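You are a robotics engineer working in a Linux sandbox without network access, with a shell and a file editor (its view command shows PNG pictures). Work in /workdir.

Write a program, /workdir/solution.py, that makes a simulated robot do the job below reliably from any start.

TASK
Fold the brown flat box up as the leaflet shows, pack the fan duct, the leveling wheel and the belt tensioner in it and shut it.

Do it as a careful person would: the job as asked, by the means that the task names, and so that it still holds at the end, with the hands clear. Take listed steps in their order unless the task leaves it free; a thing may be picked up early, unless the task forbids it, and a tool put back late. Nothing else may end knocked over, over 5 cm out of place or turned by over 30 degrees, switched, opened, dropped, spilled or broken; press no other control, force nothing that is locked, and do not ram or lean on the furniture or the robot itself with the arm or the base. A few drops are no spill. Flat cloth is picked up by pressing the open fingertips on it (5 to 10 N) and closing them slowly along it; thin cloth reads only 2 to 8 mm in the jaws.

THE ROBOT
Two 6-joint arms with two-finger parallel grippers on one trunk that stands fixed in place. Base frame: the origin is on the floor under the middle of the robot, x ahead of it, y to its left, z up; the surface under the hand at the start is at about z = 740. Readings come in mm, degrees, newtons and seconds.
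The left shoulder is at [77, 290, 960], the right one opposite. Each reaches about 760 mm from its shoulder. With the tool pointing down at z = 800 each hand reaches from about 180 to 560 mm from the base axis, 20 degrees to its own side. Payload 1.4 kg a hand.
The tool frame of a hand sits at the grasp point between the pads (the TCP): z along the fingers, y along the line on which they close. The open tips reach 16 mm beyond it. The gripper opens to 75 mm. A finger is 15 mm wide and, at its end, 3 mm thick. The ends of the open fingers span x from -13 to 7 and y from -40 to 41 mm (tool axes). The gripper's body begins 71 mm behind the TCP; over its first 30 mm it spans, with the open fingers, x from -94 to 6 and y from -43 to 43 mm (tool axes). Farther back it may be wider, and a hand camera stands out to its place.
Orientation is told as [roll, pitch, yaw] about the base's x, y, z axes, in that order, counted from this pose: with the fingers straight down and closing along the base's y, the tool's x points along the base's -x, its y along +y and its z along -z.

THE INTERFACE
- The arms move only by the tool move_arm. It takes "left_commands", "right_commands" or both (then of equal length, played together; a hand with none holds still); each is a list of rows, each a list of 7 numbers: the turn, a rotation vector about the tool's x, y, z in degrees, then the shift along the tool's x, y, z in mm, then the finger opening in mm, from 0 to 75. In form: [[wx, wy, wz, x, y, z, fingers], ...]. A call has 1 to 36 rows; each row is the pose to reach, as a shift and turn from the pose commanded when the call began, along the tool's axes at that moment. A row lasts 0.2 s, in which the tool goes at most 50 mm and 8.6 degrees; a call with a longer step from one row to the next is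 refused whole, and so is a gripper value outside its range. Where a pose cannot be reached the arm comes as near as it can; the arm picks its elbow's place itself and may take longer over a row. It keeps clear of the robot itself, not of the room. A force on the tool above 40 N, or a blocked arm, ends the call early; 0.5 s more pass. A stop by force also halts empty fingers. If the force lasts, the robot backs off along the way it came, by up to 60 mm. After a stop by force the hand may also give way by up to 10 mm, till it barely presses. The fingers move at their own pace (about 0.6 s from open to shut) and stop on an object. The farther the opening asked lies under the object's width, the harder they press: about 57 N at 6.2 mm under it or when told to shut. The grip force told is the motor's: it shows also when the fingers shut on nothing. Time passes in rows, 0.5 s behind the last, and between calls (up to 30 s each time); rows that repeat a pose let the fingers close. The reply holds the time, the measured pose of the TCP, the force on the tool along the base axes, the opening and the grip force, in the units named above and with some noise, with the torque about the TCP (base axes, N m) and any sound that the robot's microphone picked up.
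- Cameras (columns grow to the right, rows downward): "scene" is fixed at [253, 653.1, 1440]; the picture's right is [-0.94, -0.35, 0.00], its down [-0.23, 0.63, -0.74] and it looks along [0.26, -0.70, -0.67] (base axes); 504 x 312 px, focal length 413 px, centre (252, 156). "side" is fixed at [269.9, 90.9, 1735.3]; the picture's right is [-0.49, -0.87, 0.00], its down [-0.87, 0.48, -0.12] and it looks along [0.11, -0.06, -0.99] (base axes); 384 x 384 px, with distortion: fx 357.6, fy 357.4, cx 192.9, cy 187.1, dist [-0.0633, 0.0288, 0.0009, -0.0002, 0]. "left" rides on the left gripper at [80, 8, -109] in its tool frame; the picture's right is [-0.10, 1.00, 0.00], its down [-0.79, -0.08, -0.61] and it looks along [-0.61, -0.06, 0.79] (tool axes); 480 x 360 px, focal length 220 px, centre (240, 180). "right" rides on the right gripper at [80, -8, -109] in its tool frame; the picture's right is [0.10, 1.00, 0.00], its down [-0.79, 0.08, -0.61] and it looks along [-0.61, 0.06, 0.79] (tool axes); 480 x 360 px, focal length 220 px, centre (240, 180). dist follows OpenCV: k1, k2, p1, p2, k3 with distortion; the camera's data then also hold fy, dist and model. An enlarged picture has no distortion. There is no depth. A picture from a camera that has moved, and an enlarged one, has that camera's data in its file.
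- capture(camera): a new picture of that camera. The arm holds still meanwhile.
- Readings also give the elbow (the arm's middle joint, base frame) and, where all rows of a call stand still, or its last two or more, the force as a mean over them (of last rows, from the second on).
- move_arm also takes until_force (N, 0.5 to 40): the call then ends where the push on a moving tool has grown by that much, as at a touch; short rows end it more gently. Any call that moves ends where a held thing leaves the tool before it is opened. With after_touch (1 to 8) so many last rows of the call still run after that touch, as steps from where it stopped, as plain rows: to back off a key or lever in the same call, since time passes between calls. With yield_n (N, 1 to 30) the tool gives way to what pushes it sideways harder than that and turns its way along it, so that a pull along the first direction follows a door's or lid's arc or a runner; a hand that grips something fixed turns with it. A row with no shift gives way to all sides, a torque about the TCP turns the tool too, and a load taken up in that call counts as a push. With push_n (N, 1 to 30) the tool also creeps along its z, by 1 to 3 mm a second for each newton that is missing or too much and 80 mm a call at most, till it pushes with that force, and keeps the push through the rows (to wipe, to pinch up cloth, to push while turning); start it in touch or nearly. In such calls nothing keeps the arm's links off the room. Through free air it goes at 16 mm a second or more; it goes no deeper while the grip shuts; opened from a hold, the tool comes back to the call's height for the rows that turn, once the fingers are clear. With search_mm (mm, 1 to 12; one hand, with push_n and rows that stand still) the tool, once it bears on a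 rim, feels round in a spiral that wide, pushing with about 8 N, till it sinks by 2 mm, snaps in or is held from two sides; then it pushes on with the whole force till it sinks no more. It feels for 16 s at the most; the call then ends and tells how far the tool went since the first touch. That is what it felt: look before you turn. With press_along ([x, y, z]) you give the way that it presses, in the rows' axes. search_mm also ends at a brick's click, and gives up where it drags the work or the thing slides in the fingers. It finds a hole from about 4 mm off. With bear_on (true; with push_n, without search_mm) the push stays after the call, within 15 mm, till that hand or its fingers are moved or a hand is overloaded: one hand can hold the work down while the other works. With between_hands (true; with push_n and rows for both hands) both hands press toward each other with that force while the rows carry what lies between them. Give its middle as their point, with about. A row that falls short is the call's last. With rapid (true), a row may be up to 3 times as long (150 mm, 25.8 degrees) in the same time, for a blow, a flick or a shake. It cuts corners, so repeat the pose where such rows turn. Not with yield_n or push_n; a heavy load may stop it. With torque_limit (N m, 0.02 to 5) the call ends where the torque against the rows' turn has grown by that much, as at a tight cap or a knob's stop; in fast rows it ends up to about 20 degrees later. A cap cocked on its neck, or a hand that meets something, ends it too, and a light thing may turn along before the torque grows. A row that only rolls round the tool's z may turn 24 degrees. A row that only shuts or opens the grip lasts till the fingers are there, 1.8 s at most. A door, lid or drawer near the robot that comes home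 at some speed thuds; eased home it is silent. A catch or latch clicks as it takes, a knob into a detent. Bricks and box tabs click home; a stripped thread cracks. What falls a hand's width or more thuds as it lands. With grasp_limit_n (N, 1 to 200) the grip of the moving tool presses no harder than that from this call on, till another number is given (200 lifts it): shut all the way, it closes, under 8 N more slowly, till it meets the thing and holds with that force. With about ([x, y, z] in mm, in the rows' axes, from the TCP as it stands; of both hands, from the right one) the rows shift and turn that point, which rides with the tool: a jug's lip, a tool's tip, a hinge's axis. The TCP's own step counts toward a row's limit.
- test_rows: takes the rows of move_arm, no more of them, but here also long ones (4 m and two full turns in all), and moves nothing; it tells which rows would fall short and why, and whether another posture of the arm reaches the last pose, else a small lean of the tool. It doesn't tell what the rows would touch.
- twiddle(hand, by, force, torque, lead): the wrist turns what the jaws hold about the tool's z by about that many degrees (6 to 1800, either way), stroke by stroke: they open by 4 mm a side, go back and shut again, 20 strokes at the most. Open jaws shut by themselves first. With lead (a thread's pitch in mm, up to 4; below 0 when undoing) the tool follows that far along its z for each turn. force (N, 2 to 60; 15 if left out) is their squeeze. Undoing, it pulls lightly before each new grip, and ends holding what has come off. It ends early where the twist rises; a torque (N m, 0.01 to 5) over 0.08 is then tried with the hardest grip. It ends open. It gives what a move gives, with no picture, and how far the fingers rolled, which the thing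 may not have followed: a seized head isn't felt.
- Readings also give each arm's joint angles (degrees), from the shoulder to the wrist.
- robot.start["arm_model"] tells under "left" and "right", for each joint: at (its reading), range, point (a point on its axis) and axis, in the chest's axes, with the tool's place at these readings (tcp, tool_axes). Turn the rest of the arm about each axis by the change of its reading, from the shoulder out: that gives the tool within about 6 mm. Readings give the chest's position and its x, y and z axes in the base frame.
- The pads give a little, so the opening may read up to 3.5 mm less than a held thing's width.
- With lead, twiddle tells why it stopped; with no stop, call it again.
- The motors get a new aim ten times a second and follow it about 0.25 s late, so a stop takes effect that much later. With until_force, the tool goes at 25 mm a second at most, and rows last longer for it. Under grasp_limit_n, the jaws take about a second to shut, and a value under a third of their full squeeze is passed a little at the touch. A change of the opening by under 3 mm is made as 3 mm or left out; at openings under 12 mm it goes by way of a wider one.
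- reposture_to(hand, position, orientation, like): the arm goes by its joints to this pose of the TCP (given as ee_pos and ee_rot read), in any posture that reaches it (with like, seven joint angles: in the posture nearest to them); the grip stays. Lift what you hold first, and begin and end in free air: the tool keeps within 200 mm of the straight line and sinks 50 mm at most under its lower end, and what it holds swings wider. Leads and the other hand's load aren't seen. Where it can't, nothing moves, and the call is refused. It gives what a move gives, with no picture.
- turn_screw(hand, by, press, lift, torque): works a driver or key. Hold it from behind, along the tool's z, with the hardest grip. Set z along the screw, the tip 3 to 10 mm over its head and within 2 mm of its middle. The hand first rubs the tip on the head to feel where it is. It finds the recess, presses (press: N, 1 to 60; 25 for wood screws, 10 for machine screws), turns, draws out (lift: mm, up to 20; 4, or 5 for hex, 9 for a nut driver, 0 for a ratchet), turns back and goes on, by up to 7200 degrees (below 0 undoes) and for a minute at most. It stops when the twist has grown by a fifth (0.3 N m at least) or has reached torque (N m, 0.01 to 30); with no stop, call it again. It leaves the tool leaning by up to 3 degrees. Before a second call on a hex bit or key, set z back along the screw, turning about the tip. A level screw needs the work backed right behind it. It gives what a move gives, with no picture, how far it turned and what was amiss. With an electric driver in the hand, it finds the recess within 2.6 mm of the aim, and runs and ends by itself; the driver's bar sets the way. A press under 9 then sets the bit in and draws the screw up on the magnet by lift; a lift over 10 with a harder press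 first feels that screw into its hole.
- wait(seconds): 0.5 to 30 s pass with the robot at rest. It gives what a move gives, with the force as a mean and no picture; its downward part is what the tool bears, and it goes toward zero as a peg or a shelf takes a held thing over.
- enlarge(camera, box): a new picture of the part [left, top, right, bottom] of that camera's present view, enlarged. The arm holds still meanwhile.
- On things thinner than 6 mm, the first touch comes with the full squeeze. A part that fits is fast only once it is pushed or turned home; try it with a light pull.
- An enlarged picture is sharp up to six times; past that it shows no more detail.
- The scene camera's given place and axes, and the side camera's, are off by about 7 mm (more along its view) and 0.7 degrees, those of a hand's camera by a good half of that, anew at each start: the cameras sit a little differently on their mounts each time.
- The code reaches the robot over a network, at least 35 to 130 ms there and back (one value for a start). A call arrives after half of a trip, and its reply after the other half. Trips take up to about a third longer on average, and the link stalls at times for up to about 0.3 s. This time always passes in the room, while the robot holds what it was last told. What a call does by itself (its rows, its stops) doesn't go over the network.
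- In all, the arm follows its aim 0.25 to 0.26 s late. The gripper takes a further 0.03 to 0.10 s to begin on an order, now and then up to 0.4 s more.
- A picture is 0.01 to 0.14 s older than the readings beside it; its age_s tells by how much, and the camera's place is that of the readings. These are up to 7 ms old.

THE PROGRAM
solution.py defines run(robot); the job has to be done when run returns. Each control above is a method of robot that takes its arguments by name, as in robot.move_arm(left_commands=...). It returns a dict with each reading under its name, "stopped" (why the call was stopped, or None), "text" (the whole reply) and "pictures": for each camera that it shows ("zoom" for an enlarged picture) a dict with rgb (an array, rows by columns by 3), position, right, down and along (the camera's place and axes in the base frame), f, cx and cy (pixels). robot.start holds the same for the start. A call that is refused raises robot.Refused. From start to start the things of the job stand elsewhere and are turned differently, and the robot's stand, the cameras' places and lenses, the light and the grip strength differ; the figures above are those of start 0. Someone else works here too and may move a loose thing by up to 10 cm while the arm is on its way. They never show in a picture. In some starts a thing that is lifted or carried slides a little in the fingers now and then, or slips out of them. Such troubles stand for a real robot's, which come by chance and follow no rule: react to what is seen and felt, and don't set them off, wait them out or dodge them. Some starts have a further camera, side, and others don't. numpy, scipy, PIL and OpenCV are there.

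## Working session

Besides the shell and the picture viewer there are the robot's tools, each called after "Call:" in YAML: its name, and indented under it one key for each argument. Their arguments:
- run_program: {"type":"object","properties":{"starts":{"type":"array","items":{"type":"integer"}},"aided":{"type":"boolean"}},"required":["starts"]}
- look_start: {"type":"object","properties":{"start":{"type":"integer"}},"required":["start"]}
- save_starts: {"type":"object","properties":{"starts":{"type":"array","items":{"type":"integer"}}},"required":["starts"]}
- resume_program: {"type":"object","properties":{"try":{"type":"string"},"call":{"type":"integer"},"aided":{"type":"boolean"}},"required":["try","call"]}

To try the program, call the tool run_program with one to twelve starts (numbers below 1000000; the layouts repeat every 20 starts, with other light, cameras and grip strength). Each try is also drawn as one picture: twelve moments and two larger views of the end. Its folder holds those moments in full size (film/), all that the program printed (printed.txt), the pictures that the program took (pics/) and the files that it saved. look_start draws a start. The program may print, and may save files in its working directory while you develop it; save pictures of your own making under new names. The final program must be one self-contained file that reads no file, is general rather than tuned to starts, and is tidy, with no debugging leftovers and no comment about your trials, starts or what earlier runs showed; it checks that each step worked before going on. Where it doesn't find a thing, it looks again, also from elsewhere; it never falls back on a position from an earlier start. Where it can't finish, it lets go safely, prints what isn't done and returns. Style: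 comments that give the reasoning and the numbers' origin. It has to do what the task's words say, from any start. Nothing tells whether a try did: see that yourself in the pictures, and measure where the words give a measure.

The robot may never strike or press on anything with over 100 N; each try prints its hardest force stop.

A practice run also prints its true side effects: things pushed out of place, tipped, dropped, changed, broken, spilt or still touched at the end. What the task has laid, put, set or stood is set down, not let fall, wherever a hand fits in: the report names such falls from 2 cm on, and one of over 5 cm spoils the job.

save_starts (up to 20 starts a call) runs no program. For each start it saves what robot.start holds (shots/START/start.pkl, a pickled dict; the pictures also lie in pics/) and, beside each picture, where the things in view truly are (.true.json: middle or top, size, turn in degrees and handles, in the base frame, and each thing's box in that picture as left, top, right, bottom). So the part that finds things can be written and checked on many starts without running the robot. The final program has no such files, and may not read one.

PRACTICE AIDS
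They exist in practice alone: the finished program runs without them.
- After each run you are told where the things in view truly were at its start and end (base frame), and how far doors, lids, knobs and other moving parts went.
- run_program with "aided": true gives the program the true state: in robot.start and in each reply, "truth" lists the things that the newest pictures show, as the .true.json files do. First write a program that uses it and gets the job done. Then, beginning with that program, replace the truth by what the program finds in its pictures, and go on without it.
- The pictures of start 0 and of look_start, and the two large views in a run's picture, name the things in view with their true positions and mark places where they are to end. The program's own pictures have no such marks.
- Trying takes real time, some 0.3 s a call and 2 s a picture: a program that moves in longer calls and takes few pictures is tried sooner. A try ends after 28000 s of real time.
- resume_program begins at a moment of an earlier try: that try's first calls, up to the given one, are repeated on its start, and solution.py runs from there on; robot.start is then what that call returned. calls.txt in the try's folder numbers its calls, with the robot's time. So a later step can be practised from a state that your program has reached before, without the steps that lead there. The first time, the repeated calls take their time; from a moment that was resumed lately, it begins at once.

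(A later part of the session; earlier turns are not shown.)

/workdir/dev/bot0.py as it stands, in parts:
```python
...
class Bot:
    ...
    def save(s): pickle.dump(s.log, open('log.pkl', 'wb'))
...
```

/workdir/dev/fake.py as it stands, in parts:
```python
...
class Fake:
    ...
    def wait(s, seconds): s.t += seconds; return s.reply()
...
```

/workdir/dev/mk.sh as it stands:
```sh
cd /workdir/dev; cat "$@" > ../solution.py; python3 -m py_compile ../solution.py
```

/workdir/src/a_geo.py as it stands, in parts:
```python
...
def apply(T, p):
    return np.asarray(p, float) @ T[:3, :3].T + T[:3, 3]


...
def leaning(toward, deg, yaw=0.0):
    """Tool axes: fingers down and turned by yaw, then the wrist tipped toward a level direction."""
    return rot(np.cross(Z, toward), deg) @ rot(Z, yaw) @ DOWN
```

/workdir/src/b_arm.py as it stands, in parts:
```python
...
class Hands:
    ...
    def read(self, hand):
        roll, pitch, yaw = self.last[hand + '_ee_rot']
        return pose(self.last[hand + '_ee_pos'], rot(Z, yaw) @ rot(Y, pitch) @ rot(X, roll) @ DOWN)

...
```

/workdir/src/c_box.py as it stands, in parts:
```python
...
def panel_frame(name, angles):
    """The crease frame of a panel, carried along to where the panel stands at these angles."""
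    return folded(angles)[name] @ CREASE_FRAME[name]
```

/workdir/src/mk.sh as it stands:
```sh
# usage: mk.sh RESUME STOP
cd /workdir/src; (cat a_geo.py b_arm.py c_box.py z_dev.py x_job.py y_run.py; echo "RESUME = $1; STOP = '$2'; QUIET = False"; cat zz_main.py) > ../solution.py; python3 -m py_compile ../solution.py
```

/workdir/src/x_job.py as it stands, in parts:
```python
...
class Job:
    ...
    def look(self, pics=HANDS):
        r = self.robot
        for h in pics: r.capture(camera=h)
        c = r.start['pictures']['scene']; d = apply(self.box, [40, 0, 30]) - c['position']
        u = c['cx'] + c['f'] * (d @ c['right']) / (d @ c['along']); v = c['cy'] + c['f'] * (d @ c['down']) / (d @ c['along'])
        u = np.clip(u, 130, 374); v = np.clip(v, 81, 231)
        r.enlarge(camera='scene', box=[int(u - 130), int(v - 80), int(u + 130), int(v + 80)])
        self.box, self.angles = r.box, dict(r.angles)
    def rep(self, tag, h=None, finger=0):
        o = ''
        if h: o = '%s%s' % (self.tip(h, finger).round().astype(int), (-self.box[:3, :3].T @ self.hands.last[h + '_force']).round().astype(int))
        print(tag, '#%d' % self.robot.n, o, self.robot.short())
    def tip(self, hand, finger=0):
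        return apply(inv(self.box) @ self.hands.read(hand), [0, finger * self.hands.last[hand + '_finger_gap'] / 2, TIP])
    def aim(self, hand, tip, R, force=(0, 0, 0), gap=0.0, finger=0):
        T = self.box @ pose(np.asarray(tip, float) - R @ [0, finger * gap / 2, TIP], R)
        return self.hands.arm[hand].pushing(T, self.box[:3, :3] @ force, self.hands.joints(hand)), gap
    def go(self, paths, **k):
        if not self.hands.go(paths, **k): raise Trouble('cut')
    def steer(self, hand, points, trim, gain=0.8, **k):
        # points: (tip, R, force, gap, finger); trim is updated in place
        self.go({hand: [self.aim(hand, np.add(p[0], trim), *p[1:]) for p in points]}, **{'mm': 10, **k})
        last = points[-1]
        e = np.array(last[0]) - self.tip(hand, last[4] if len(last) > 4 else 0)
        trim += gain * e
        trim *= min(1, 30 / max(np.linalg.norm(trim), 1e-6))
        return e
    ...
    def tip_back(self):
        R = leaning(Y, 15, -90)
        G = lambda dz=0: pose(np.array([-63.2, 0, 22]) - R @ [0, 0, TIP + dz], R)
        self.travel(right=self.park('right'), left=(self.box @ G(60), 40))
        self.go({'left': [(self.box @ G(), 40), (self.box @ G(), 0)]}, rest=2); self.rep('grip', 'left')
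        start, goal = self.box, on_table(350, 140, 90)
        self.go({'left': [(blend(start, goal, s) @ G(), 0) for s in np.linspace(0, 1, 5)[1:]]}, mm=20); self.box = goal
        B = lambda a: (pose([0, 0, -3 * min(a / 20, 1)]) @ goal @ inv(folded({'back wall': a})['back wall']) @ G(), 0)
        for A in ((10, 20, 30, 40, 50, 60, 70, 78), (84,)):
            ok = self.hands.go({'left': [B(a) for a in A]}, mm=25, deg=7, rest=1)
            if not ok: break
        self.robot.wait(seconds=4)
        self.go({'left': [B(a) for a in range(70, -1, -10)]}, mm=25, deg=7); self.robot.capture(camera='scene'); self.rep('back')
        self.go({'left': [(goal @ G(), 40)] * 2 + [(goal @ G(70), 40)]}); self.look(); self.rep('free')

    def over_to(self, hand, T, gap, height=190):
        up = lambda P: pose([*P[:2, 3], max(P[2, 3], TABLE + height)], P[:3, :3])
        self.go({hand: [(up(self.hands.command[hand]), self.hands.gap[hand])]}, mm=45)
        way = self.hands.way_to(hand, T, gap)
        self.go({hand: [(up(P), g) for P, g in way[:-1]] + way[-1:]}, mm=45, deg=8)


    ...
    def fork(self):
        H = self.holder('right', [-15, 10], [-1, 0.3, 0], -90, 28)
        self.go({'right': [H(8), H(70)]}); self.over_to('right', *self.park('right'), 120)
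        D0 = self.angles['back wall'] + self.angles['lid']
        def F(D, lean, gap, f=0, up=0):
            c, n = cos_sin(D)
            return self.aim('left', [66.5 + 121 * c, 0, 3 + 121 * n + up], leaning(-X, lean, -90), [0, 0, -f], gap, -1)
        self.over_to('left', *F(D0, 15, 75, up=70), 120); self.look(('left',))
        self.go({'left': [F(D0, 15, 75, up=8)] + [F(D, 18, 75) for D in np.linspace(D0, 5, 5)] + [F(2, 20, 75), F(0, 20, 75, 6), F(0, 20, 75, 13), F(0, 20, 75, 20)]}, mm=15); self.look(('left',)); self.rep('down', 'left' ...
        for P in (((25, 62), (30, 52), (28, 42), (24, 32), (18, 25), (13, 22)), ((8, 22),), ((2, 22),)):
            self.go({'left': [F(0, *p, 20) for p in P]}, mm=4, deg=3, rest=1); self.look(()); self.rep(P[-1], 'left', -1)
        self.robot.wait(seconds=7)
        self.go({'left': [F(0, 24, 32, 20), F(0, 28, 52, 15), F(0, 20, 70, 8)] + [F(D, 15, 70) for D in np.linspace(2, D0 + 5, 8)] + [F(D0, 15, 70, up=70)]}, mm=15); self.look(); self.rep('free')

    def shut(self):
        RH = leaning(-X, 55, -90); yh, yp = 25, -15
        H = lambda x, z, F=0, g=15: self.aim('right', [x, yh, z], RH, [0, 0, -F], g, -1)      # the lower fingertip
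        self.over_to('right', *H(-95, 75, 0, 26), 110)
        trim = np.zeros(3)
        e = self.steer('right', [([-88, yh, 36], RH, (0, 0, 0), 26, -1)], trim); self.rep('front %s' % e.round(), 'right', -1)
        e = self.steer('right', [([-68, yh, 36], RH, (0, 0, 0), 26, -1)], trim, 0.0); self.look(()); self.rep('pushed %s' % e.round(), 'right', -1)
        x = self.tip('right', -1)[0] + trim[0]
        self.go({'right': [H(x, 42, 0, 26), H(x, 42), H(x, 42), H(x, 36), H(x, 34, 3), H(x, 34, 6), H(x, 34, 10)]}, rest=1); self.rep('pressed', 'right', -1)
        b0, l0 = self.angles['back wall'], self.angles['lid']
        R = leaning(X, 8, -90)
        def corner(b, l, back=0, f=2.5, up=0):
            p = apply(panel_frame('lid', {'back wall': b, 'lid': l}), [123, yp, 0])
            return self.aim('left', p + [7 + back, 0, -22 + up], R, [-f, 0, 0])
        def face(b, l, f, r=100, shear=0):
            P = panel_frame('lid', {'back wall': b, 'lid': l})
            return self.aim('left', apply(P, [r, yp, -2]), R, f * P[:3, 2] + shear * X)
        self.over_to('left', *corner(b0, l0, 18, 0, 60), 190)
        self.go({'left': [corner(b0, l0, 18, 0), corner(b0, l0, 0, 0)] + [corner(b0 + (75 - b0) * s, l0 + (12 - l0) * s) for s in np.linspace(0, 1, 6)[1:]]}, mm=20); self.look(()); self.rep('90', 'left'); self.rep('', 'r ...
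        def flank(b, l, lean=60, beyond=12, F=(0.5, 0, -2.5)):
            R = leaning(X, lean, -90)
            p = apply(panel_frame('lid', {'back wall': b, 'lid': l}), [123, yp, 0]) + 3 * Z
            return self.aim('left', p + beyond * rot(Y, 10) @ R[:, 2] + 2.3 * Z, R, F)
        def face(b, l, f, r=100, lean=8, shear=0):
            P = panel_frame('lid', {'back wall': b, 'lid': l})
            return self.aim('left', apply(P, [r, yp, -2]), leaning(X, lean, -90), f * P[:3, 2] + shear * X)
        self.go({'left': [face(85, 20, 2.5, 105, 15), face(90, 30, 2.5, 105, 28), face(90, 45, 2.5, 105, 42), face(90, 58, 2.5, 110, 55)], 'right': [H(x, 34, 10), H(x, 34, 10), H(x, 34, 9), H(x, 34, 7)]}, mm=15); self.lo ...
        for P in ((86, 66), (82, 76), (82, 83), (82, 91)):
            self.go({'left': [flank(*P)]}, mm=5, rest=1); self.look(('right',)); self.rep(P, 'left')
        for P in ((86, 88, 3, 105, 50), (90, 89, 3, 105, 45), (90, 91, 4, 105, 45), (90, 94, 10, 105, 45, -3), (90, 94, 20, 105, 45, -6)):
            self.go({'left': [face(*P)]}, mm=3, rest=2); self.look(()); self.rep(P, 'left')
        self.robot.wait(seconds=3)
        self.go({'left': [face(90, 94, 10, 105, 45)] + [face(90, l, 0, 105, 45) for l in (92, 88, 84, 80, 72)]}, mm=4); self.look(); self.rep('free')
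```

View /workdir/start0/pics/000_scene.png

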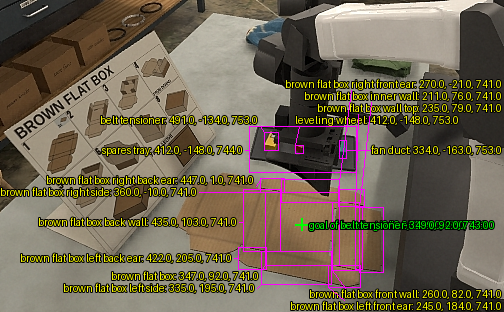

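```bash
cd /workdir; ls runs/002_start0/pics runs/003_start0/pics pics | head -60; python3 - <<'E'
import json
for t in json.load(open('shots/0/pics/000_side.true.json'))['things']:
    print(t)
E
```

```text
pics:

runs/002_start0/pics:
000_left.json
000_left.png
000_right.json
000_right.png
000_scene.json
000_scene.png
000_side.json
000_side.png
001_zoom.json
001_zoom.png

runs/003_start0/pics:
000_left.json
000_left.png
000_right.json
000_right.png
000_scene.json
000_scene.png
000_side.json
000_side.png
001_zoom.json
001_zoom.png
002_zoom.json
002_zoom.png
003_zoom.json
003_zoom.png
004_zoom.json
004_zoom.png
005_zoom.json
005_zoom.png
006_zoom.json
006_zoom.png
007_zoom.json
007_zoom.png
008_zoom.json
008_zoom.png
009_zoom.json
009_zoom.png
010_left.json
010_left.png
{'name': 'brown flat box', 'centre': [347.0, 92.0, 741.0], 'size': [163.0, 133.0, 3.0], 'yaw': -83.0, 'tilt': 0, 'foot_top_z': [740.0, 743.0], 'box': [160, 170, 215, 242]}
{'name': 'fan duct', 'centre': [334.0, -163.0, 753.0], 'size': [48.0, 44.0, 19.0], 'yaw': -74.0, 'tilt': 0, 'foot_top_z': [744.0, 763.0], 'box': [250, 157, 272, 178]}
{'name': 'brown flat box inside', 'top': [349.0, 92.0, 743.0], 'size': [136.0, 96.0], 'yaw': -83.0}
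{'name': 'leveling wheel', 'centre': [412.0, -148.0, 753.0], 'size': [46.0, 46.0, 18.0], 'yaw': -80.0, 'tilt': 0, 'foot_top_z': [744.0, 762.0], 'box': [233, 135, 249, 153]}
{'name': 'belt tensioner', 'centre': [491.0, -134.0, 753.0], 'size': [56.0, 28.0, 18.0], 'yaw': -88.0, 'tilt': 0, 'foot_top_z': [744.0, 762.0], 'box': [212, 114, 233, 133]}
{'name': 'spares tray', 'centre': [412.0, -148.0, 744.0], 'size': [130.0, 260.0, 9.0], 'yaw': -80.0, 'tilt': 0, 'foot_top_z': [740.0, 749.0], 'box': [195, 97, 287, 194]}
{'name': 'brown flat box left side', 'centre': [335.0, 195.0, 741.0], 'moves': 'turns', 'axis': [0.99, 0.12, 0.0], 'pivot': [337.0, 173.0, 741.0], 'now': 0.0, 'shut_open': [90.0, 0.0], 'box': [151, 230, 163, 252]}
{'name': 'brown flat box front wall', 'centre': [260.0, 82.0, 741.0], 'moves': 'turns', 'axis': [-0.12, 0.99, 0.0], 'pivot': [281.0, 84.0, 741.0], 'now': -0.0, 'shut_open': [90.0, 0.0], 'box': [168, 209, 224, 257]}
{'name': 'brown flat box left front ear', 'centre': [245.0, 184.0, 741.0], 'handles': [[226.0, 172.0, 741.0]], 'moves': 'turns', 'axis': [-0.12, 0.99, 0.0], 'pivot': [272.0, 188.0, 741.0], 'now': -0.0, 'shut_open': [90.0, 0.0], 'box': [155, 245, 171, 266]}
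{'name': 'brown flat box wall top', 'centre': [235.0, 79.0, 741.0], 'moves': 'turns', 'axis': [-0.12, 0.99, 0.0], 'pivot': [238.0, 79.0, 741.0], 'now': -0.0, 'shut_open': [90.0, 0.0], 'box': [178, 222, 224, 257]}
{'name': 'brown flat box inner wall', 'centre': [211.0, 76.0, 741.0], 'handles': [[198.0, 74.0, 741.0]], 'moves': 'turns', 'axis': [-0.12, 0.99, 0.0], 'pivot': [232.0, 78.0, 741.0], 'now': 0.0, 'shut_open': [90.0, 0.0], 'box': [180, 224, 233, 269]}
{'name': 'brown flat box left back ear', 'centre': [422.0, 205.0, 741.0], 'handles': [[441.0, 198.0, 741.0]], 'moves': 'turns', 'axis': [0.12, -0.99, 0.0], 'pivot': [398.0, 203.0, 741.0], 'now': 0.0, 'shut_open': [90.0, 0.0]}
{'name': 'brown flat box back wall', 'centre': [435.0, 103.0, 741.0], 'moves': 'turns', 'axis': [0.12, -0.99, 0.0], 'pivot': [413.0, 100.0, 741.0], 'now': -0.0, 'shut_open': [90.0, 0.0], 'box': [162, 158, 187, 181]}
{'name': 'brown flat box right side', 'centre': [360.0, -10.0, 741.0], 'moves': 'turns', 'axis': [-0.99, -0.12, 0.0], 'pivot': [357.0, 11.0, 741.0], 'now': 0.0, 'shut_open': [90.0, 0.0], 'box': [188, 162, 227, 208]}
{'name': 'brown flat box right front ear', 'centre': [270.0, -21.0, 741.0], 'handles': [[249.0, -19.0, 741.0]], 'moves': 'turns', 'axis': [-0.12, 0.99, 0.0], 'pivot': [297.0, -18.0, 741.0], 'now': -0.0, 'shut_open': [90.0, 0.0], 'box': [216, 199, 235, 224]}
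{'name': 'brown flat box right back ear', 'centre': [447.0, 1.0, 741.0], 'handles': [[464.0, 7.0, 741.0]], 'moves': 'turns', 'axis': [0.12, -0.99, 0.0], 'pivot': [422.0, -3.0, 741.0], 'now': 0.0, 'shut_open': [90.0, 0.0], 'box': [178, 151, 199, 170]}
```

```bash
cd /workdir; cat runs/039_start0/printed.txt | cut -c1-200; echo; cat runs/040_start0/printed.txt | cut -c1-200
```

```text
== fork call 216 t 332.7
down #226 [175   0   0][ -2   2 -19] box 377 159 109 t30 BW 30 LF 65 LW 91 RW 89
(13, 22) #228 [188   0   1][  1   1 -17] box 378 158 109 t30 BW 30 LF 163 LW 91 RW 89
(8, 22) #230 [188   0   0][  0   1 -17] box 378 158 109 t30 BW 30 LF 169 LW 91 RW 89
(2, 22) #232 [189   0   1][  1   2 -19] box 378 158 109 t30 BW 30 LF 172 LW 91 RW 89
free #237  box 381 150 110 t0 BW 30 LF 103 LW 91 RW 89
== shut call 237 t 363.0
front [ 2.  2. -1.] #240 [-90  23  37][1 1 0] box 381 150 110 t0 LF 103 LW 91 RW 89
pushed [-0.  1. -1.] #242 [-68  24  37][ 0 -1  0] box 381 150 110 t0 LF 103 LW 91 RW 89
pressed #243 [-66  24  36][  1   0 -12] box 379 154 110 t0 LF 103 LW 91 RW 89
90 #247 [ 83 -15 146][-2 -1 -1] box 379 153 110 t1 BW 79 LID 7 LF 103 LW 91 RW 89
 #247 [-69  24  35][  0  -1 -10] box 379 153 110 t1 BW 79 LID 7 LF 103 LW 91 RW 89
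150 #250 [-22 -13 101][ 0  0 -2] box 379 153 110 t0 BW 91 LID 57 LF 103 LW 91 RW 89
 #250 [-67  24  38][ 0  5 -3] box 379 153 110 t0 BW 91 LID 57 LF 103 LW 91 RW 89
68 #253 [-23 -15  67][ 0  1 -2] box 379 153 110 t0 BW 90 LID 76 LF 103 LW 91 RW 89
58 #256 [-22 -14  55][ 0 -1 -2] box 379 153 110 t0 BW 90 LID 85 LF 103 LW 91 RW 89
47 #259 [-21 -14  41][ 1  1 -3] box 379 153 110 t0 BW 90 LID 94 LF 103 LW 91 RW 89
46 #262 [-22 -14  39][  2   1 -12] box 379 154 110 t0 BW 90 LID 94 LF 103 LW 91 RW 89
46 #265 [-25 -13  39][ -2  -1 -13] box 379 154 110 t0 BW 91 LID 93 LF 105 LW 91 RW 89
free #270  box 379 153 110 t0 BW 77 LID 62 LF 103 LW 91 RW 89
  (on after: stopped in row 3 (right hand): the held  )
clear #276  box 378 154 110 t0 LID 55 LF 103 LW 91 RW 89
== end call 276 t 401.1


== shut call 240 t 357.9
front [ 1.  1. -1.] #243 [-89  24  37][ 0 -3 -1] box 380 150 109 t0 LF 96 LW 91 RW 89
pushed [-0.  1. -1.] #245 [-68  24  37][ 1 -2 -1] box 380 150 109 t0 LF 96 LW 91 RW 89
pressed #246 [-65  25  35][  1  -5 -12] box 378 154 109 t0 LF 96 LW 91 RW 89
90 #250 [ 83 -15 147][-2  3  0] box 378 153 109 t1 BW 79 LID 7 LF 96 LW 91 RW 89
 #250 [-70  24  35][  0   0 -11] box 378 153 109 t1 BW 79 LID 7 LF 96 LW 91 RW 89
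150 #252 [-23 -12 100][-1  0 -2] box 378 153 109 t2 BW 91 LID 59 LF 96 LW 91 RW 89
 #252 [-69  25  36][ 0 -2 -7] box 378 153 109 t2 BW 91 LID 59 LF 96 LW 91 RW 89
(86, 66) #255 [-44 -15  95][-1  3 -2] box 378 153 109 t3 BW 91 LID 66 LF 96 LW 91 RW 89
(82, 76) #258 [-47 -15  86][-1 -1 -3] box 378 153 109 t3 BW 91 LID 71 LF 97 LW 91 RW 89
(82, 83) #261 [-55 -13  85][-2 -2 -6] box 379 153 109 t8 BW 91 LID 71 LF 99 LW 91 RW 89
(82, 91) #264 [-59 -15  63][-1 -1 -4] box 379 152 109 t10 BW 91 LID 83 LF 110 LW 91 RW 89
(86, 88, 3, 105, 50) #266 [-40 -15  57][ 2  0 -1] box 377 154 110 t9 BW 87 LID 91 LF 103 LW 91 RW 89
(90, 89, 3, 105, 45) #268 [-41 -14  55][-1 -1 -4] box 377 154 110 t9 BW 87 LID 91 LF 103 LW 91 RW 89
(90, 91, 4, 105, 45) #270 [-41 -14  54][-2  0 -7] box 377 154 110 t9 BW 87 LID 92 LF 103 LW 91 RW 89
(90, 94, 10, 105, 45, -3) #272 [-43 -13  51][ -3   0 -13] box 377 154 110 t9 BW 87 LID 92 LF 103 LW 91 RW 89
(90, 94, 20, 105, 45, -6) #274 [-42 -13  48][ -4   3 -21] box 377 153 110 t8 BW 87 LID 92 LF 103 LW 91 RW 89
free #279  box 372 158 111 t10 BW 86 LID 82 LF 96 LW 90 RW 89
== end call 279 t 404.9
```

```bash
cd /workdir; python3 - <<'E'
from PIL import Image
import glob
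for f in sorted(glob.glob('runs/003_start0/pics/*zoom.png')+glob.glob('runs/002_start0/pics/*zoom.png')):
    print(f, Image.open(f).size)
E
cat mos.py; python3 mos.py v/a.png 3 0.6 runs/003_start0/pics/00[1-9]_zoom.png
```

```text
runs/002_start0/pics/001_zoom.png (504, 312)
runs/003_start0/pics/001_zoom.png (504, 312)
runs/003_start0/pics/002_zoom.png (504, 312)
runs/003_start0/pics/003_zoom.png (384, 384)
runs/003_start0/pics/004_zoom.png (384, 384)
runs/003_start0/pics/005_zoom.png (384, 384)
runs/003_start0/pics/006_zoom.png (384, 384)
runs/003_start0/pics/007_zoom.png (384, 384)
runs/003_start0/pics/008_zoom.png (480, 360)
runs/003_start0/pics/009_zoom.png (480, 360)
import sys
from PIL import Image, ImageDraw
# usage: mos.py out cols scale files...
out,cols,sc=sys.argv[1],int(sys.argv[2]),float(sys.argv[3])
fs=sys.argv[4:]
ims=[Image.open(f).convert('RGB') for f in fs]
ims=[i.resize((int(i.width*sc),int(i.height*sc)),Image.LANCZOS) for i in ims]
w=max(i.width for i in ims);h=max(i.height for i in ims)
M=Image.new('RGB',(w*cols,h*((len(ims)+cols-1)//cols)))
for k,i in enumerate(ims):
    ImageDraw.Draw(i).text((2,2),fs[k].split('/')[-1][:-4],fill=(255,255,0))
    M.paste(i,((k%cols)*w,(k//cols)*h))
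M.save(out)
```

View /workdir/v/a.png

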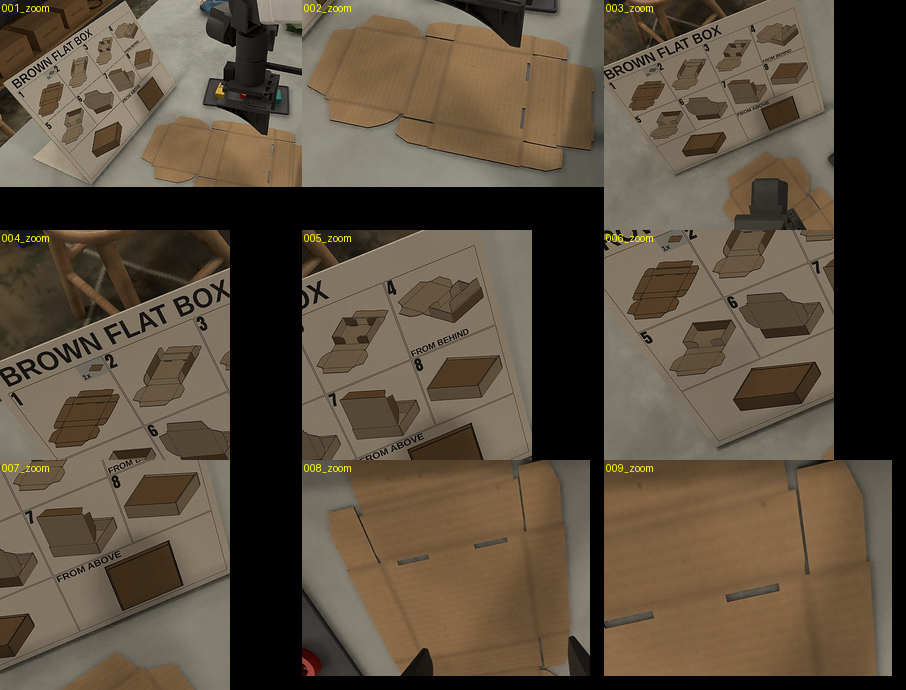

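```bash
cd /workdir; python3 - <<'E'
from PIL import Image, ImageOps
a=Image.open('runs/003_start0/pics/005_zoom.png').convert('RGB').crop((20,190,350,384)).resize((990,582),Image.LANCZOS)
a=ImageOps.autocontrast(a)
a.save('v/a.png')
import pickle
L=pickle.load(open('runs/039_start0/log.pkl','rb'))
seen={}
for e in L:
    for t in e['reply'].get('truth') or []:
        seen[t['name']]=t
for k,t in seen.items(): print({a:b for a,b in t.items() if a!='box'})
E
```

```text
{'name': 'brown flat box', 'centre': [378.0, 154.0, 741.0], 'size': [163.0, 133.0, 3.0], 'yaw': 20.0, 'tilt': 0, 'foot_top_z': [740.0, 743.0]}
{'name': 'fan duct', 'centre': [334.0, -163.0, 753.0], 'size': [48.0, 44.0, 19.0], 'yaw': -74.0, 'tilt': 0, 'foot_top_z': [744.0, 763.0]}
{'name': 'brown flat box inside', 'top': [378.0, 155.0, 743.0], 'size': [136.0, 96.0], 'yaw': 20.0}
{'name': 'leveling wheel', 'centre': [412.0, -148.0, 753.0], 'size': [46.0, 46.0, 18.0], 'yaw': -80.0, 'tilt': 0, 'foot_top_z': [744.0, 762.0]}
{'name': 'belt tensioner', 'centre': [491.0, -134.0, 753.0], 'size': [56.0, 28.0, 18.0], 'yaw': -88.0, 'tilt': 0, 'foot_top_z': [744.0, 762.0]}
{'name': 'brown flat box wall top', 'centre': [401.0, 94.0, 785.0], 'moves': 'turns', 'axis': [-0.94, -0.35, 0.0], 'pivot': [402.0, 91.0, 784.0], 'now': 85.0, 'shut_open': [90.0, 0.0]}
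{'name': 'brown flat box inner wall', 'centre': [399.0, 98.0, 764.0], 'handles': [[399.0, 98.0, 751.0]], 'moves': 'turns', 'axis': [-0.94, -0.35, 0.0], 'pivot': [399.0, 97.0, 785.0], 'now': 94.0, 'shut_open': [90.0, 0.0]}
{'name': 'brown flat box lid flap', 'centre': [363.0, 195.0, 885.0], 'handles': [[366.0, 187.0, 880.0]], 'moves': 'turns', 'axis': [0.94, 0.35, 0.0], 'pivot': [358.0, 209.0, 893.0], 'now': 102.7, 'shut_open': [90.0, 0.0]}
{'name': 'brown flat box front wall', 'centre': [402.0, 91.0, 763.0], 'moves': 'turns', 'axis': [-0.94, -0.35, 0.0], 'pivot': [402.0, 91.0, 741.0], 'now': 89.3, 'shut_open': [90.0, 0.0]}
{'name': 'brown flat box left front ear', 'centre': [349.0, 75.0, 764.0], 'handles': [[369.0, 82.0, 755.0]], 'moves': 'turns', 'axis': [-0.01, -0.02, 1.0], 'pivot': [324.0, 66.0, 764.0], 'now': 89.6, 'shut_open': [90.0, 0.0]}
{'name': 'brown flat box left side', 'centre': [302.0, 125.0, 763.0], 'moves': 'turns', 'axis': [-0.35, 0.94, 0.0], 'pivot': [302.0, 125.0, 741.0], 'now': 89.6, 'shut_open': [90.0, 0.0]}
{'name': 'brown flat box right side', 'centre': [455.0, 182.0, 763.0], 'moves': 'turns', 'axis': [0.35, -0.94, 0.0], 'pivot': [455.0, 182.0, 741.0], 'now': 90.8, 'shut_open': [90.0, 0.0]}
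{'name': 'brown flat box left back ear', 'centre': [304.0, 194.0, 763.0], 'handles': [[321.0, 201.0, 755.0]], 'moves': 'turns', 'axis': [0.01, 0.0, -1.0], 'pivot': [281.0, 185.0, 764.0], 'now': 88.6, 'shut_open': [90.0, 0.0]}
{'name': 'brown flat box lid', 'centre': [352.0, 225.0, 834.0], 'moves': 'turns', 'axis': [0.94, 0.35, 0.0], 'pivot': [346.0, 241.0, 775.0], 'now': 55.0, 'shut_open': [90.0, 0.0]}
{'name': 'brown flat box right back ear', 'centre': [409.0, 234.0, 763.0], 'handles': [[392.0, 228.0, 758.0]], 'moves': 'turns', 'axis': [-0.01, -0.01, 1.0], 'pivot': [433.0, 241.0, 764.0], 'now': 87.5, 'shut_open': [90.0, 0.0]}
{'name': 'brown flat box back wall', 'centre': [351.0, 229.0, 758.0], 'moves': 'turns', 'axis': [0.94, 0.35, 0.0], 'pivot': [355.0, 216.0, 741.0], 'now': 51.3, 'shut_open': [90.0, 0.0]}
{'name': 'brown flat box left lid wing', 'centre': [286.0, 183.0, 832.0], 'handles': [[290.0, 171.0, 838.0]], 'moves': 'turns', 'axis': [0.1, -0.26, 0.96], 'pivot': [280.0, 198.0, 834.0], 'now': 90.9, 'shut_open': [90.0, 0.0]}
{'name': 'brown flat box right lid wing', 'centre': [430.0, 237.0, 832.0], 'handles': [[435.0, 224.0, 838.0]], 'moves': 'turns', 'axis': [-0.1, 0.26, -0.96], 'pivot': [424.0, 252.0, 834.0], 'now': 89.2, 'shut_open': [90.0, 0.0]}
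{'name': 'spares tray', 'centre': [412.0, -148.0, 744.0], 'size': [130.0, 260.0, 9.0], 'yaw': -80.0, 'tilt': 0, 'foot_top_z': [740.0, 749.0]}
{'name': 'brown flat box right front ear', 'centre': [451.0, 113.0, 763.0], 'handles': [[432.0, 106.0, 758.0]], 'moves': 'turns', 'axis': [0.01, 0.01, -1.0], 'pivot': [477.0, 122.0, 764.0], 'now': 89.6, 'shut_open': [90.0, 0.0]}
```

View /workdir/v/a.png

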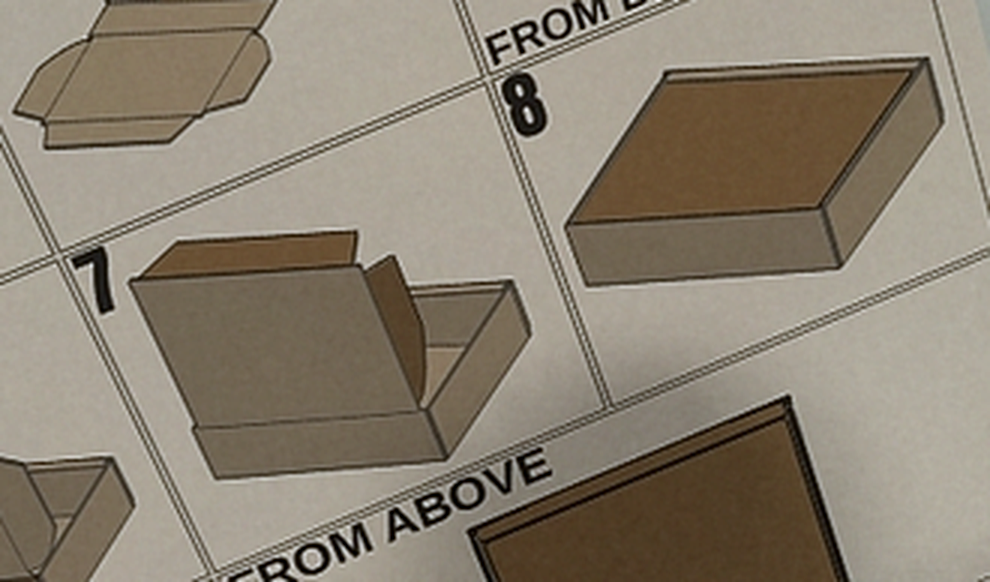

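```bash
cd /workdir; cat dev/plan.py | head -120; cat dev/d2.py; cat dev/fake.py
```

```text
import pickle, itertools
for f in ('a_geo','b_arm','c_box'): exec(open('/workdir/src/%s.py'%f).read())
np.set_printoptions(precision=1, suppress=True, linewidth=200)
st=pickle.load(open('/workdir/shots/0/start.pkl','rb'))
ARM={h:Arm(st,h) for h in HANDS}
def grid(name,step=5):
    o=np.array(PANELS[name][3],np.float32)
    lo,hi=o.min(0),o.max(0)
    g=np.array([(x,y) for x in np.arange(lo[0],hi[0],step) for y in np.arange(lo[1],hi[1],step) if cv2.pointPolygonTest(o,(float(x),float(y)),False)>=0])
    e=np.vstack([a+(b-a)*np.linspace(0,1,int(np.linalg.norm(b-a)/3)+2)[:,None] for a,b in zip(o,np.roll(o,1,0))])
    g=np.vstack([g,e]); return np.c_[g,np.full(len(g),1.5)]
GRID={n:grid(n) for n in PANELS}
def inside(p,gap,m=0):
    x,y,d=p[:,0],np.abs(p[:,1]),16-p[:,2]
    t=np.interp(d,[0,30,70],[2.3,7.5,25])
    fin=(d>-m)&(d<87)&(x<7+m)&(x>np.maximum(-98,-5-1.3*d)-m*1.4)&(y>gap/2-m)&(y<gap/2+t+m)
    body=(d>85-m)&(d<150)&(x>-94-m)&(x<6+m)&(y<44+m)
    wr=(d>=150)&(d<290)&(np.hypot(x+44,y)<42+m)
    cam=(d>105-m)&(d<145+m)&(x>0)&(x<100+m)&(y<np.where(x>55,28,14)+m)
    return fin|body|wr|cam
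def hull(gap):
    g=np.stack(np.meshgrid(np.arange(-100,105,8.),np.arange(-64,65,8.),16-np.arange(0,290,8.)),-1).reshape(-1,3)
    g=g[inside(g,gap,2)&~inside(g,gap,-10)]
    return np.vstack([g,[[x,s*(gap/2+1),16] for x in(-5,7) for s in (1,-1)]])
HULL={g:hull(g) for g in (0,40,75)}
SLABM=18
def slab(P):
    d=np.maximum(np.abs(P-[45,0,830])-[123,400,30],0); return np.linalg.norm(d,axis=1).min()
def box_slab(box,ang):
    M=folded(ang); return min(slab(apply(box@M[n],GRID[n][-60:])) for n in ('lid','lid flap','left lid wing','right lid wing'))
def hits(T,gap,box,ang,skip=(),m=3):
    M=folded(ang); Ti=inv(T)@box
    out=[n for n in PANELS if n not in skip and inside(apply(Ti@M[n],GRID[n]),gap,m).any()]
    P=apply(T,HULL[min(HULL,key=lambda g:abs(g-gap))][:-4])
    if P[:,2].min()<742 : out.append('table')
    if slab(P)<SLABM: out.append('slab')
    if np.hypot(P[:,0]+43,P[:,1]).min()<45: out.append('mast')
    for y in (300,-300):
        if ((np.hypot(P[:,0]-60,P[:,1]-y)<85)&(P[:,2]<1010)).any(): out.append('base')
    return out
def links(hand,q):
    a=ARM[hand]; T=a.chest; pts=[]
    for point,axis,angle in zip(a.points,a.axes,q-a.zero):
        pts.append(apply(T,point)); R=turn(axis*angle); T=T@pose(point-R@point,R)
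    return np.array(pts)
def cloud(hand,T,q,gap):
    L=links(hand,q); s=np.linspace(0,1,10)[:,None]
    arm=np.vstack([L[1]+(L[2]-L[1])*s,L[2]+(L[3]-L[2])*s])
    return apply(T,HULL[min(HULL,key=lambda g:abs(g-gap))][::3]),arm
from scipy.spatial.distance import cdist
def apart(A,B):
    return min(cdist(A[0],B[0]).min(),cdist(A[0],B[1]).min()-38,cdist(A[1],B[0]).min()-38,cdist(A[1],B[1]).min()-76)
def ik(hand,T,q=None):
    a=ARM[hand]
    if q is None:
        w=apply(T,[-44,0,-200]); s=1 if hand=='left' else -1
        j1=-np.degrees(np.arctan2(w[1]-s*300,w[0]-60)); best=None
        for j7 in (0,80,-80):
            q0=np.array([j1,20,88,70,90,j7]); r=a.solve(T,q0)
            if best is None or r[1]<best[1]: best=r
            if r[1]<0.3: break
        q,e=best
    else: q,e=a.solve(T,q)
    marg=np.minimum(q-a.range[:,0],a.range[:,1]-q)
    L=links(hand,q); reach=np.linalg.norm(L[3]-L[1])
    return q,e,marg.min(),reach
exec(open('/workdir/dev/fake.py').read())
exec(compile(open('/workdir/src/x_job.py').read(),'x','exec'))
ck=pickle.load(open('/workdir/runs/036_start0/ck_shut.pkl','rb'))
f=Fake(st,ck['last']); f.box=ck['box']; j=Job(f); f.job=j; j.hands.last=ck['last']; j.hands.command=dict(f.T); j.hands.gap=dict(f.g); j.angles=dict(ck['job']['angles'])
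j.look=lambda *a:None; j.rep=lambda *a:None
Arm.pushing=lambda s,T,F,q:T
j.shut()
exec(open('/workdir/dev/plan.py').read())
class Fake:
    """kinematic stand-in: plays rows, reports reach and clearances"""
    Refused = RuntimeError
    def __init__(s, start, last=None):
        s.start = start; s.state = dict(last or start); s.job = None; s.n = 0; s.verbose = True; s.skip = (); s.worst = 999; s.t = 0; s.notes = []
        s.q = {h: np.array(s.state[h + '_joint angles'])[JOINTS] for h in HANDS}
        s.T = {h: pose(s.state[h + '_ee_pos'], (lambda r: rot(Z, r[2]) @ rot(Y, r[1]) @ rot(X, r[0]) @ DOWN)(s.state[h + '_ee_rot'])) for h in HANDS}
        s.g = {h: s.state[h + '_finger_gap'] for h in HANDS}
    def move_arm(s, left_commands=None, right_commands=None, **k):
        import traceback
        s.n += 1; cmd = {h: c for h, c in zip(HANDS, (left_commands, right_commands)) if c}
        T0 = dict(s.T); dmin = 999; bad = set(); mm = 99; rr = 0; r0 = 999; n = len(next(iter(cmd.values()))); s.t += 0.2 * n + 0.6
        for i in range(n):
            for h, c in cmd.items():
                T = T0[h] @ pose(c[i][3:6], turn(c[i][:3])); st = inv(s.T[h]) @ T
                if np.linalg.norm(st[:3, 3]) > 50.01 or np.linalg.norm(turn_of(st[:3, :3])) > 8.6: bad.add('STEP')
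                s.T[h], s.g[h] = T, c[i][6]
                s.q[h], e, m, reach = ik(h, T, s.q[h]); mm = min(mm, m); rr = max(rr, reach); r0 = min(r0, reach)
                if e > 1.5: bad.add('%s IK' % h)
            if i % 2 and i < n - 1: continue
            for h in cmd:
                if s.job is not None and s.job.box is not None:
                    bad |= {h[0] + ':' + x for x in hits(s.T[h], s.g[h], s.job.box, s.job.angles, m=0)}
            dmin = min(dmin, apart(*[cloud(h, s.T[h], s.q[h], s.g[h]) for h in HANDS]))
        fr = [f for f in traceback.extract_stack() if f.name not in ('go', 'move_arm', 'call', '<module>', 'steer', '<lambda>')]
        where = ' '.join('%s:%d' % (f.name, f.lineno) for f in fr[-2:])
        line = '  %3d %-34s rows %2d apart %3.0f margin %2.0f reach %3.0f-%3.0f %s' % (s.n, where, n, dmin, mm, r0, rr, ' '.join(sorted(x.replace(' ', '_') for x in bad)))
        s.notes.append((where, dmin, mm, rr, bad, line))
        if s.verbose: print(line)
        return s.reply()
    def reply(s):
        r = dict(s.state); r['stopped'] = None
        for h in HANDS:
            e = Rotation.from_matrix(s.T[h][:3, :3] @ DOWN.T).as_euler('xyz', degrees=True)
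            r.update({h + '_ee_pos': s.T[h][:3, 3], h + '_ee_rot': e, h + '_finger_gap': s.g[h], h + '_joint angles': np.insert(s.q[h], 2, 0), h + '_force': np.zeros(3)})
        r['time_s'] = s.t
        return r
    def wait(s, seconds): s.t += seconds; return s.reply()
    def capture(s, **k): return {}
    enlarge = capture
    def short(s): return ''
```

```bash
cd /workdir; ls runs/040_start0/pics | grep png | tr '\n' ' '; python3 mos.py v/a.png 3 0.75 $(ls runs/040_start0/pics/*zoom.png | head -9)
```

```text
289_zoom.png 294_zoom.png 299_zoom.png 301_zoom.png 304_right.png 305_zoom.png 307_right.png 308_zoom.png 310_right.png 311_zoom.png 313_right.png 314_zoom.png 316_zoom.png 318_zoom.png 320_zoom.png 322_zoom.png 324_zoom.png 328_left.png 329_right.png 330_zoom.png 
```

View /workdir/v/a.png

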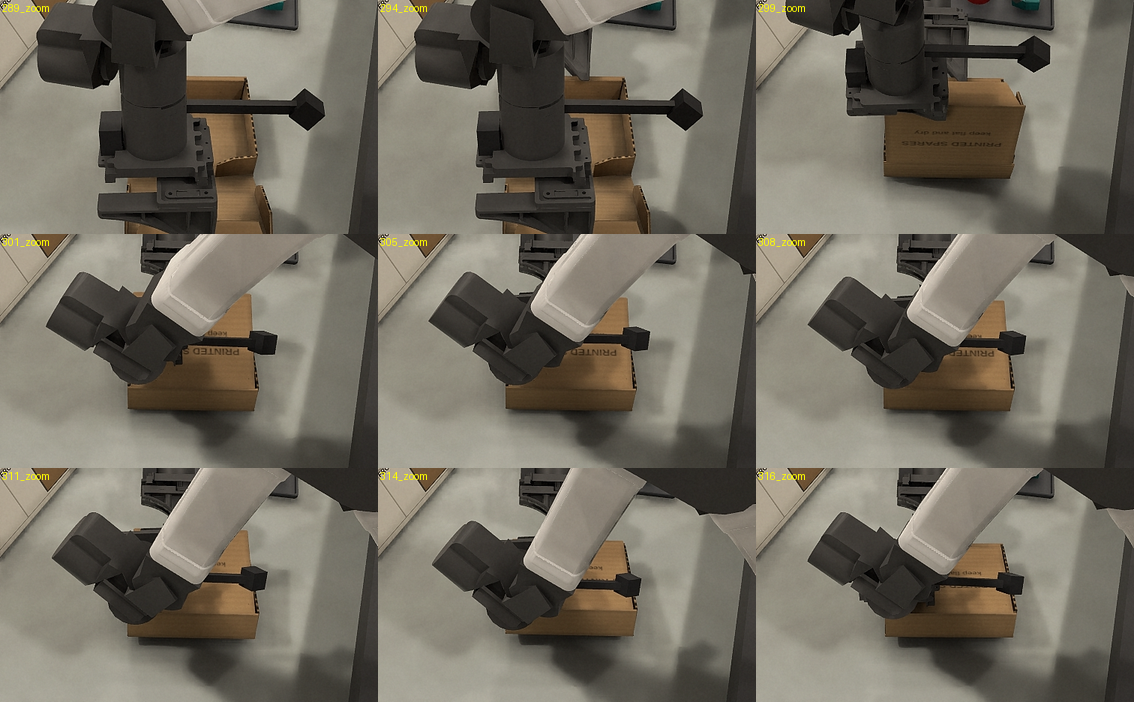

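```bash
cd /workdir; cat runs/036_start0/printed.txt | cut -c1-160; cat runs/038_start0/printed.txt | cut -c1-160
```

```text
== fork call 216 t 332.7
down #226 [175   0   0][ -1   0 -18] box 377 159 109 t30 BW 30 LF 65 LW 91 RW 89
(30, 52) #229 [177   0   0][ -1   0 -20] box 377 159 109 t30 BW 30 LF 100 LW 91 RW 89
51.3 0.1
(24, 32) #232 [181   0   0][  2   1 -18] box 377 159 109 t30 BW 30 LF 137 LW 91 RW 89
32.1 0.1
(13, 22) #235 [184  -1   0][  1   0 -18] box 377 159 109 t30 BW 30 LF 168 LW 91 RW 89
21.6 0.3
free #240  box 380 150 109 t0 BW 30 LF 96 LW 91 RW 89
== shut call 240 t 357.9
90 #248 [ 83   0 145][-3 -4  0] box 380 150 109 t0 BW 80 LID 8 LF 96 LW 91 RW 89
(86, 32) #252 [ 22   0 135][-3 -2 -1] box 380 150 109 t0 BW 91 LID 25 LF 96 LW 91 RW 89
(87, 45) #256 [  2   0 121][-5 -4  0] box 380 150 109 t0 BW 91 LID 38 LF 87 LW 91 RW 89
holder off #260 [123   2 121][-3 -3  0] box 414 32 104 t0 BW 58 LID 19 LF 86 LW 91 RW 89
  move cut short: row 14 (row 14: the arm would meet the other arm; short by 10.0 mm and 0.0 degrees)
TROUBLE cut box 426 -7 103 t0 BW 70 LID 30 LF 85 LW 91 RW 89

== shut call 240 t 357.9
front [-0.  2. -2.] #243 [-85  28  41][ 0 -1 -1] box 380 150 109 t0 LF 96 LW 91 RW 89
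pushed [-0.  0. -1.] #246 [-75  29  40][ 1  0 -1] box 379 154 108 t0 LF 96 LW 91 RW 89
pressed #247 [-75  30  34][  1  -2 -10] box 379 155 108 t0 LF 96 LW 91 RW 89
90 #251 [ 81 -25 145][-2 -2  0] box 379 155 108 t2 BW 78 LID 7 LF 96 LW 91 RW 89
148 #254 [-19 -23  98][-5 -4 -2] box 379 155 108 t0 BW 91 LID 56 LF 96 LW 91 RW 89
  move cut short: stopped in row 4 (right hand): the force on the tool passed its limit at 40 N (the readings are from after the stop); the commanded pose is no
TROUBLE cut box 380 153 108 t0 BW 91 LID 59 LF 105 LW 91 RW 89
```

```bash
cd /workdir/src; python3 - <<'E'
s=open('x_job.py').read()
s=s.replace("for P in (((25, 62), (30, 52), (28, 42), (24, 32), (18, 25), (13, 22)), ((8, 22),), ((2, 22),)):","for P in (((25, 62), (30, 52), (28, 42), (24, 32), (20, 27)),):").replace("self.robot.wait(seconds=7)","self.robot.wait(seconds=4)")
i=s.index("    def shut(self):")
s=s[:i]+'''    def shut(self):
        RH = leaning(-X, 30, 180); yh, yp, g = 15, -15, 45
        H = lambda x, z, F=0: self.aim('right', [x, yh, z], RH, [0, 0, -F], g)
        self.over_to('right', *H(-100, 75), 110)
        trim = np.zeros(3)
        e = self.steer('right', [([-92, yh, 32], RH, (0, 0, 0), g)], trim); self.rep('front %s' % e.round(), 'right')
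        e = self.steer('right', [([-69, yh, 32], RH, (0, 0, 0), g)], trim, 0.0); self.look(('right',)); self.rep('pushed %s' % e.round(), 'right')
        x = self.tip('right')[0] + trim[0] + 18
        self.go({'right': [H(x - 24, 34), H(x - 24, 58), H(x, 58), H(x, 50), H(x, 47, 4), H(x, 47, 10), H(x, 47, 18)]}, rest=1); self.look(('right',)); self.rep('pressed', 'right')
        b0, l0 = self.angles['back wall'], self.angles['lid']
        R = leaning(X, 8, -90)
        def corner(b, l, back=0, f=2.5, up=0):
            p = apply(panel_frame('lid', {'back wall': b, 'lid': l}), [123, yp, 0])
            return self.aim('left', p + [7 + back, 0, -22 + up], R, [-f, 0, 0])
        def face(b, l, f, r=100, lean=8, shear=0):
            P = panel_frame('lid', {'back wall': b, 'lid': l})
            return self.aim('left', apply(P, [r, yp, -2]), leaning(X, lean, -90), f * P[:3, 2] + shear * X)
        self.over_to('left', *corner(b0, l0, 18, 0, 60), 190)
        self.go({'left': [corner(b0, l0, 18, 0), corner(b0, l0, 0, 0)] + [corner(b0 + (75 - b0) * s, l0 + (12 - l0) * s) for s in np.linspace(0, 1, 6)[1:]]}, mm=20); self.look(()); self.rep('90', 'left'); self.rep('', 'right')
        self.go({'left': [face(85, 20, 2.5, 105, 15), face(90, 30, 2.5, 100, 20), face(90, 45, 2.5, 90, 25), face(90, 58, 3, 80, 30)]}, mm=15); self.look(('right',)); self.rep(150, 'left'); self.rep('', 'right')
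        for P in ((90, 68, 4), (90, 76, 5), (90, 82, 6)):
            self.go({'left': [face(*P, 80, 30)]}, mm=4, rest=1); self.look(('right',)); self.rep(P, 'left')
        if self.angles['lid'] < 76: self.go({'left': [face(90, 84, 14, 80, 30)]}, mm=4, rest=1); self.look(('right',)); self.rep('more', 'left')
        self.go({'right': [H(x, 47, 8), H(x, 50), H(x - 15, 60), H(x - 50, 80)]}, mm=12); self.look(('right',)); self.rep('holder off', 'left')
        for P in ((90, 88, 5), (90, 91, 7), (90, 94, 12), (90, 94, 22)):
            self.go({'left': [face(*P, 80, 30)]}, mm=3, rest=2); self.look(('right',)); self.rep(P, 'left')
        self.robot.wait(seconds=3)
        self.go({'left': [face(90, 94, 10, 80, 30)] + [face(90, l, 0, 80, 30) for l in (92, 88, 84, 80, 72, 60)]}, mm=4); self.look(); self.rep('free')
'''
open('x_job.py','w').write(s)
E
cd ..; python3 dev/d2.py
```

```text
    1 shut:315 over_to:228               rows  1 apart 382 margin 16 reach 395-395 
    2 shut:315 over_to:230               rows 12 apart 196 margin 12 reach 398-420 
    3 shut:317                           rows  5 apart 191 margin 11 reach 416-419 
    4 shut:318                           rows  3 apart 168 margin  8 reach 418-420 r:front_wall
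    5 shut:320                           rows  8 apart 147 margin  5 reach 419-426 r:inner_wall r:wall_top
    6 shut:329 over_to:228               rows  1 apart 154 margin 18 reach 357-357 
    7 shut:329 over_to:230               rows  7 apart 163 margin 18 reach 333-361 
    8 shut:330                           rows 14 apart  95 margin 30 reach 308-362 l:lid l:lid_flap
    9 shut:331                           rows  9 apart  29 margin 31 reach 326-365 
   10 shut:333                           rows  5 apart  30 margin 57 reach 325-325 
   11 shut:333                           rows  4 apart  33 margin 57 reach 323-324 
   12 shut:333                           rows  4 apart  33 margin 56 reach 322-323 
   13 shut:334                           rows  2 apart  32 margin 56 reach 322-322 
   14 shut:335                           rows  8 apart  32 margin  5 reach 421-425 r:inner_wall r:wall_top
   15 shut:337                           rows  4 apart  87 margin 56 reach 321-321 
   16 shut:337                           rows  4 apart  88 margin 56 reach 320-321 
   17 shut:337                           rows  4 apart  89 margin 56 reach 319-320 
   18 shut:337                           rows  3 apart  89 margin 56 reach 319-319 
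   19 shut:339                           rows 16 apart  85 margin 56 reach 319-326 
```

```bash
cd /workdir/src; sed -i 's/yh, yp, g = 15, -15, 45/yh, yp, g = 25, -22, 45/' x_job.py; cd ..; python3 dev/d2.py | sed -n 9,14p; cd src; sh mk.sh "('035_start0','fork')" end
```

```text
    9 shut:331                           rows  9 apart  34 margin 31 reach 332-371 
   10 shut:333                           rows  5 apart  36 margin 59 reach 331-332 
   11 shut:333                           rows  4 apart  38 margin 59 reach 330-330 
   12 shut:333                           rows  4 apart  38 margin 58 reach 329-329 
   13 shut:334                           rows  2 apart  37 margin 58 reach 328-328 
   14 shut:335                           rows  8 apart  37 margin  5 reach 411-415 r:inner_wall r:wall_top
```

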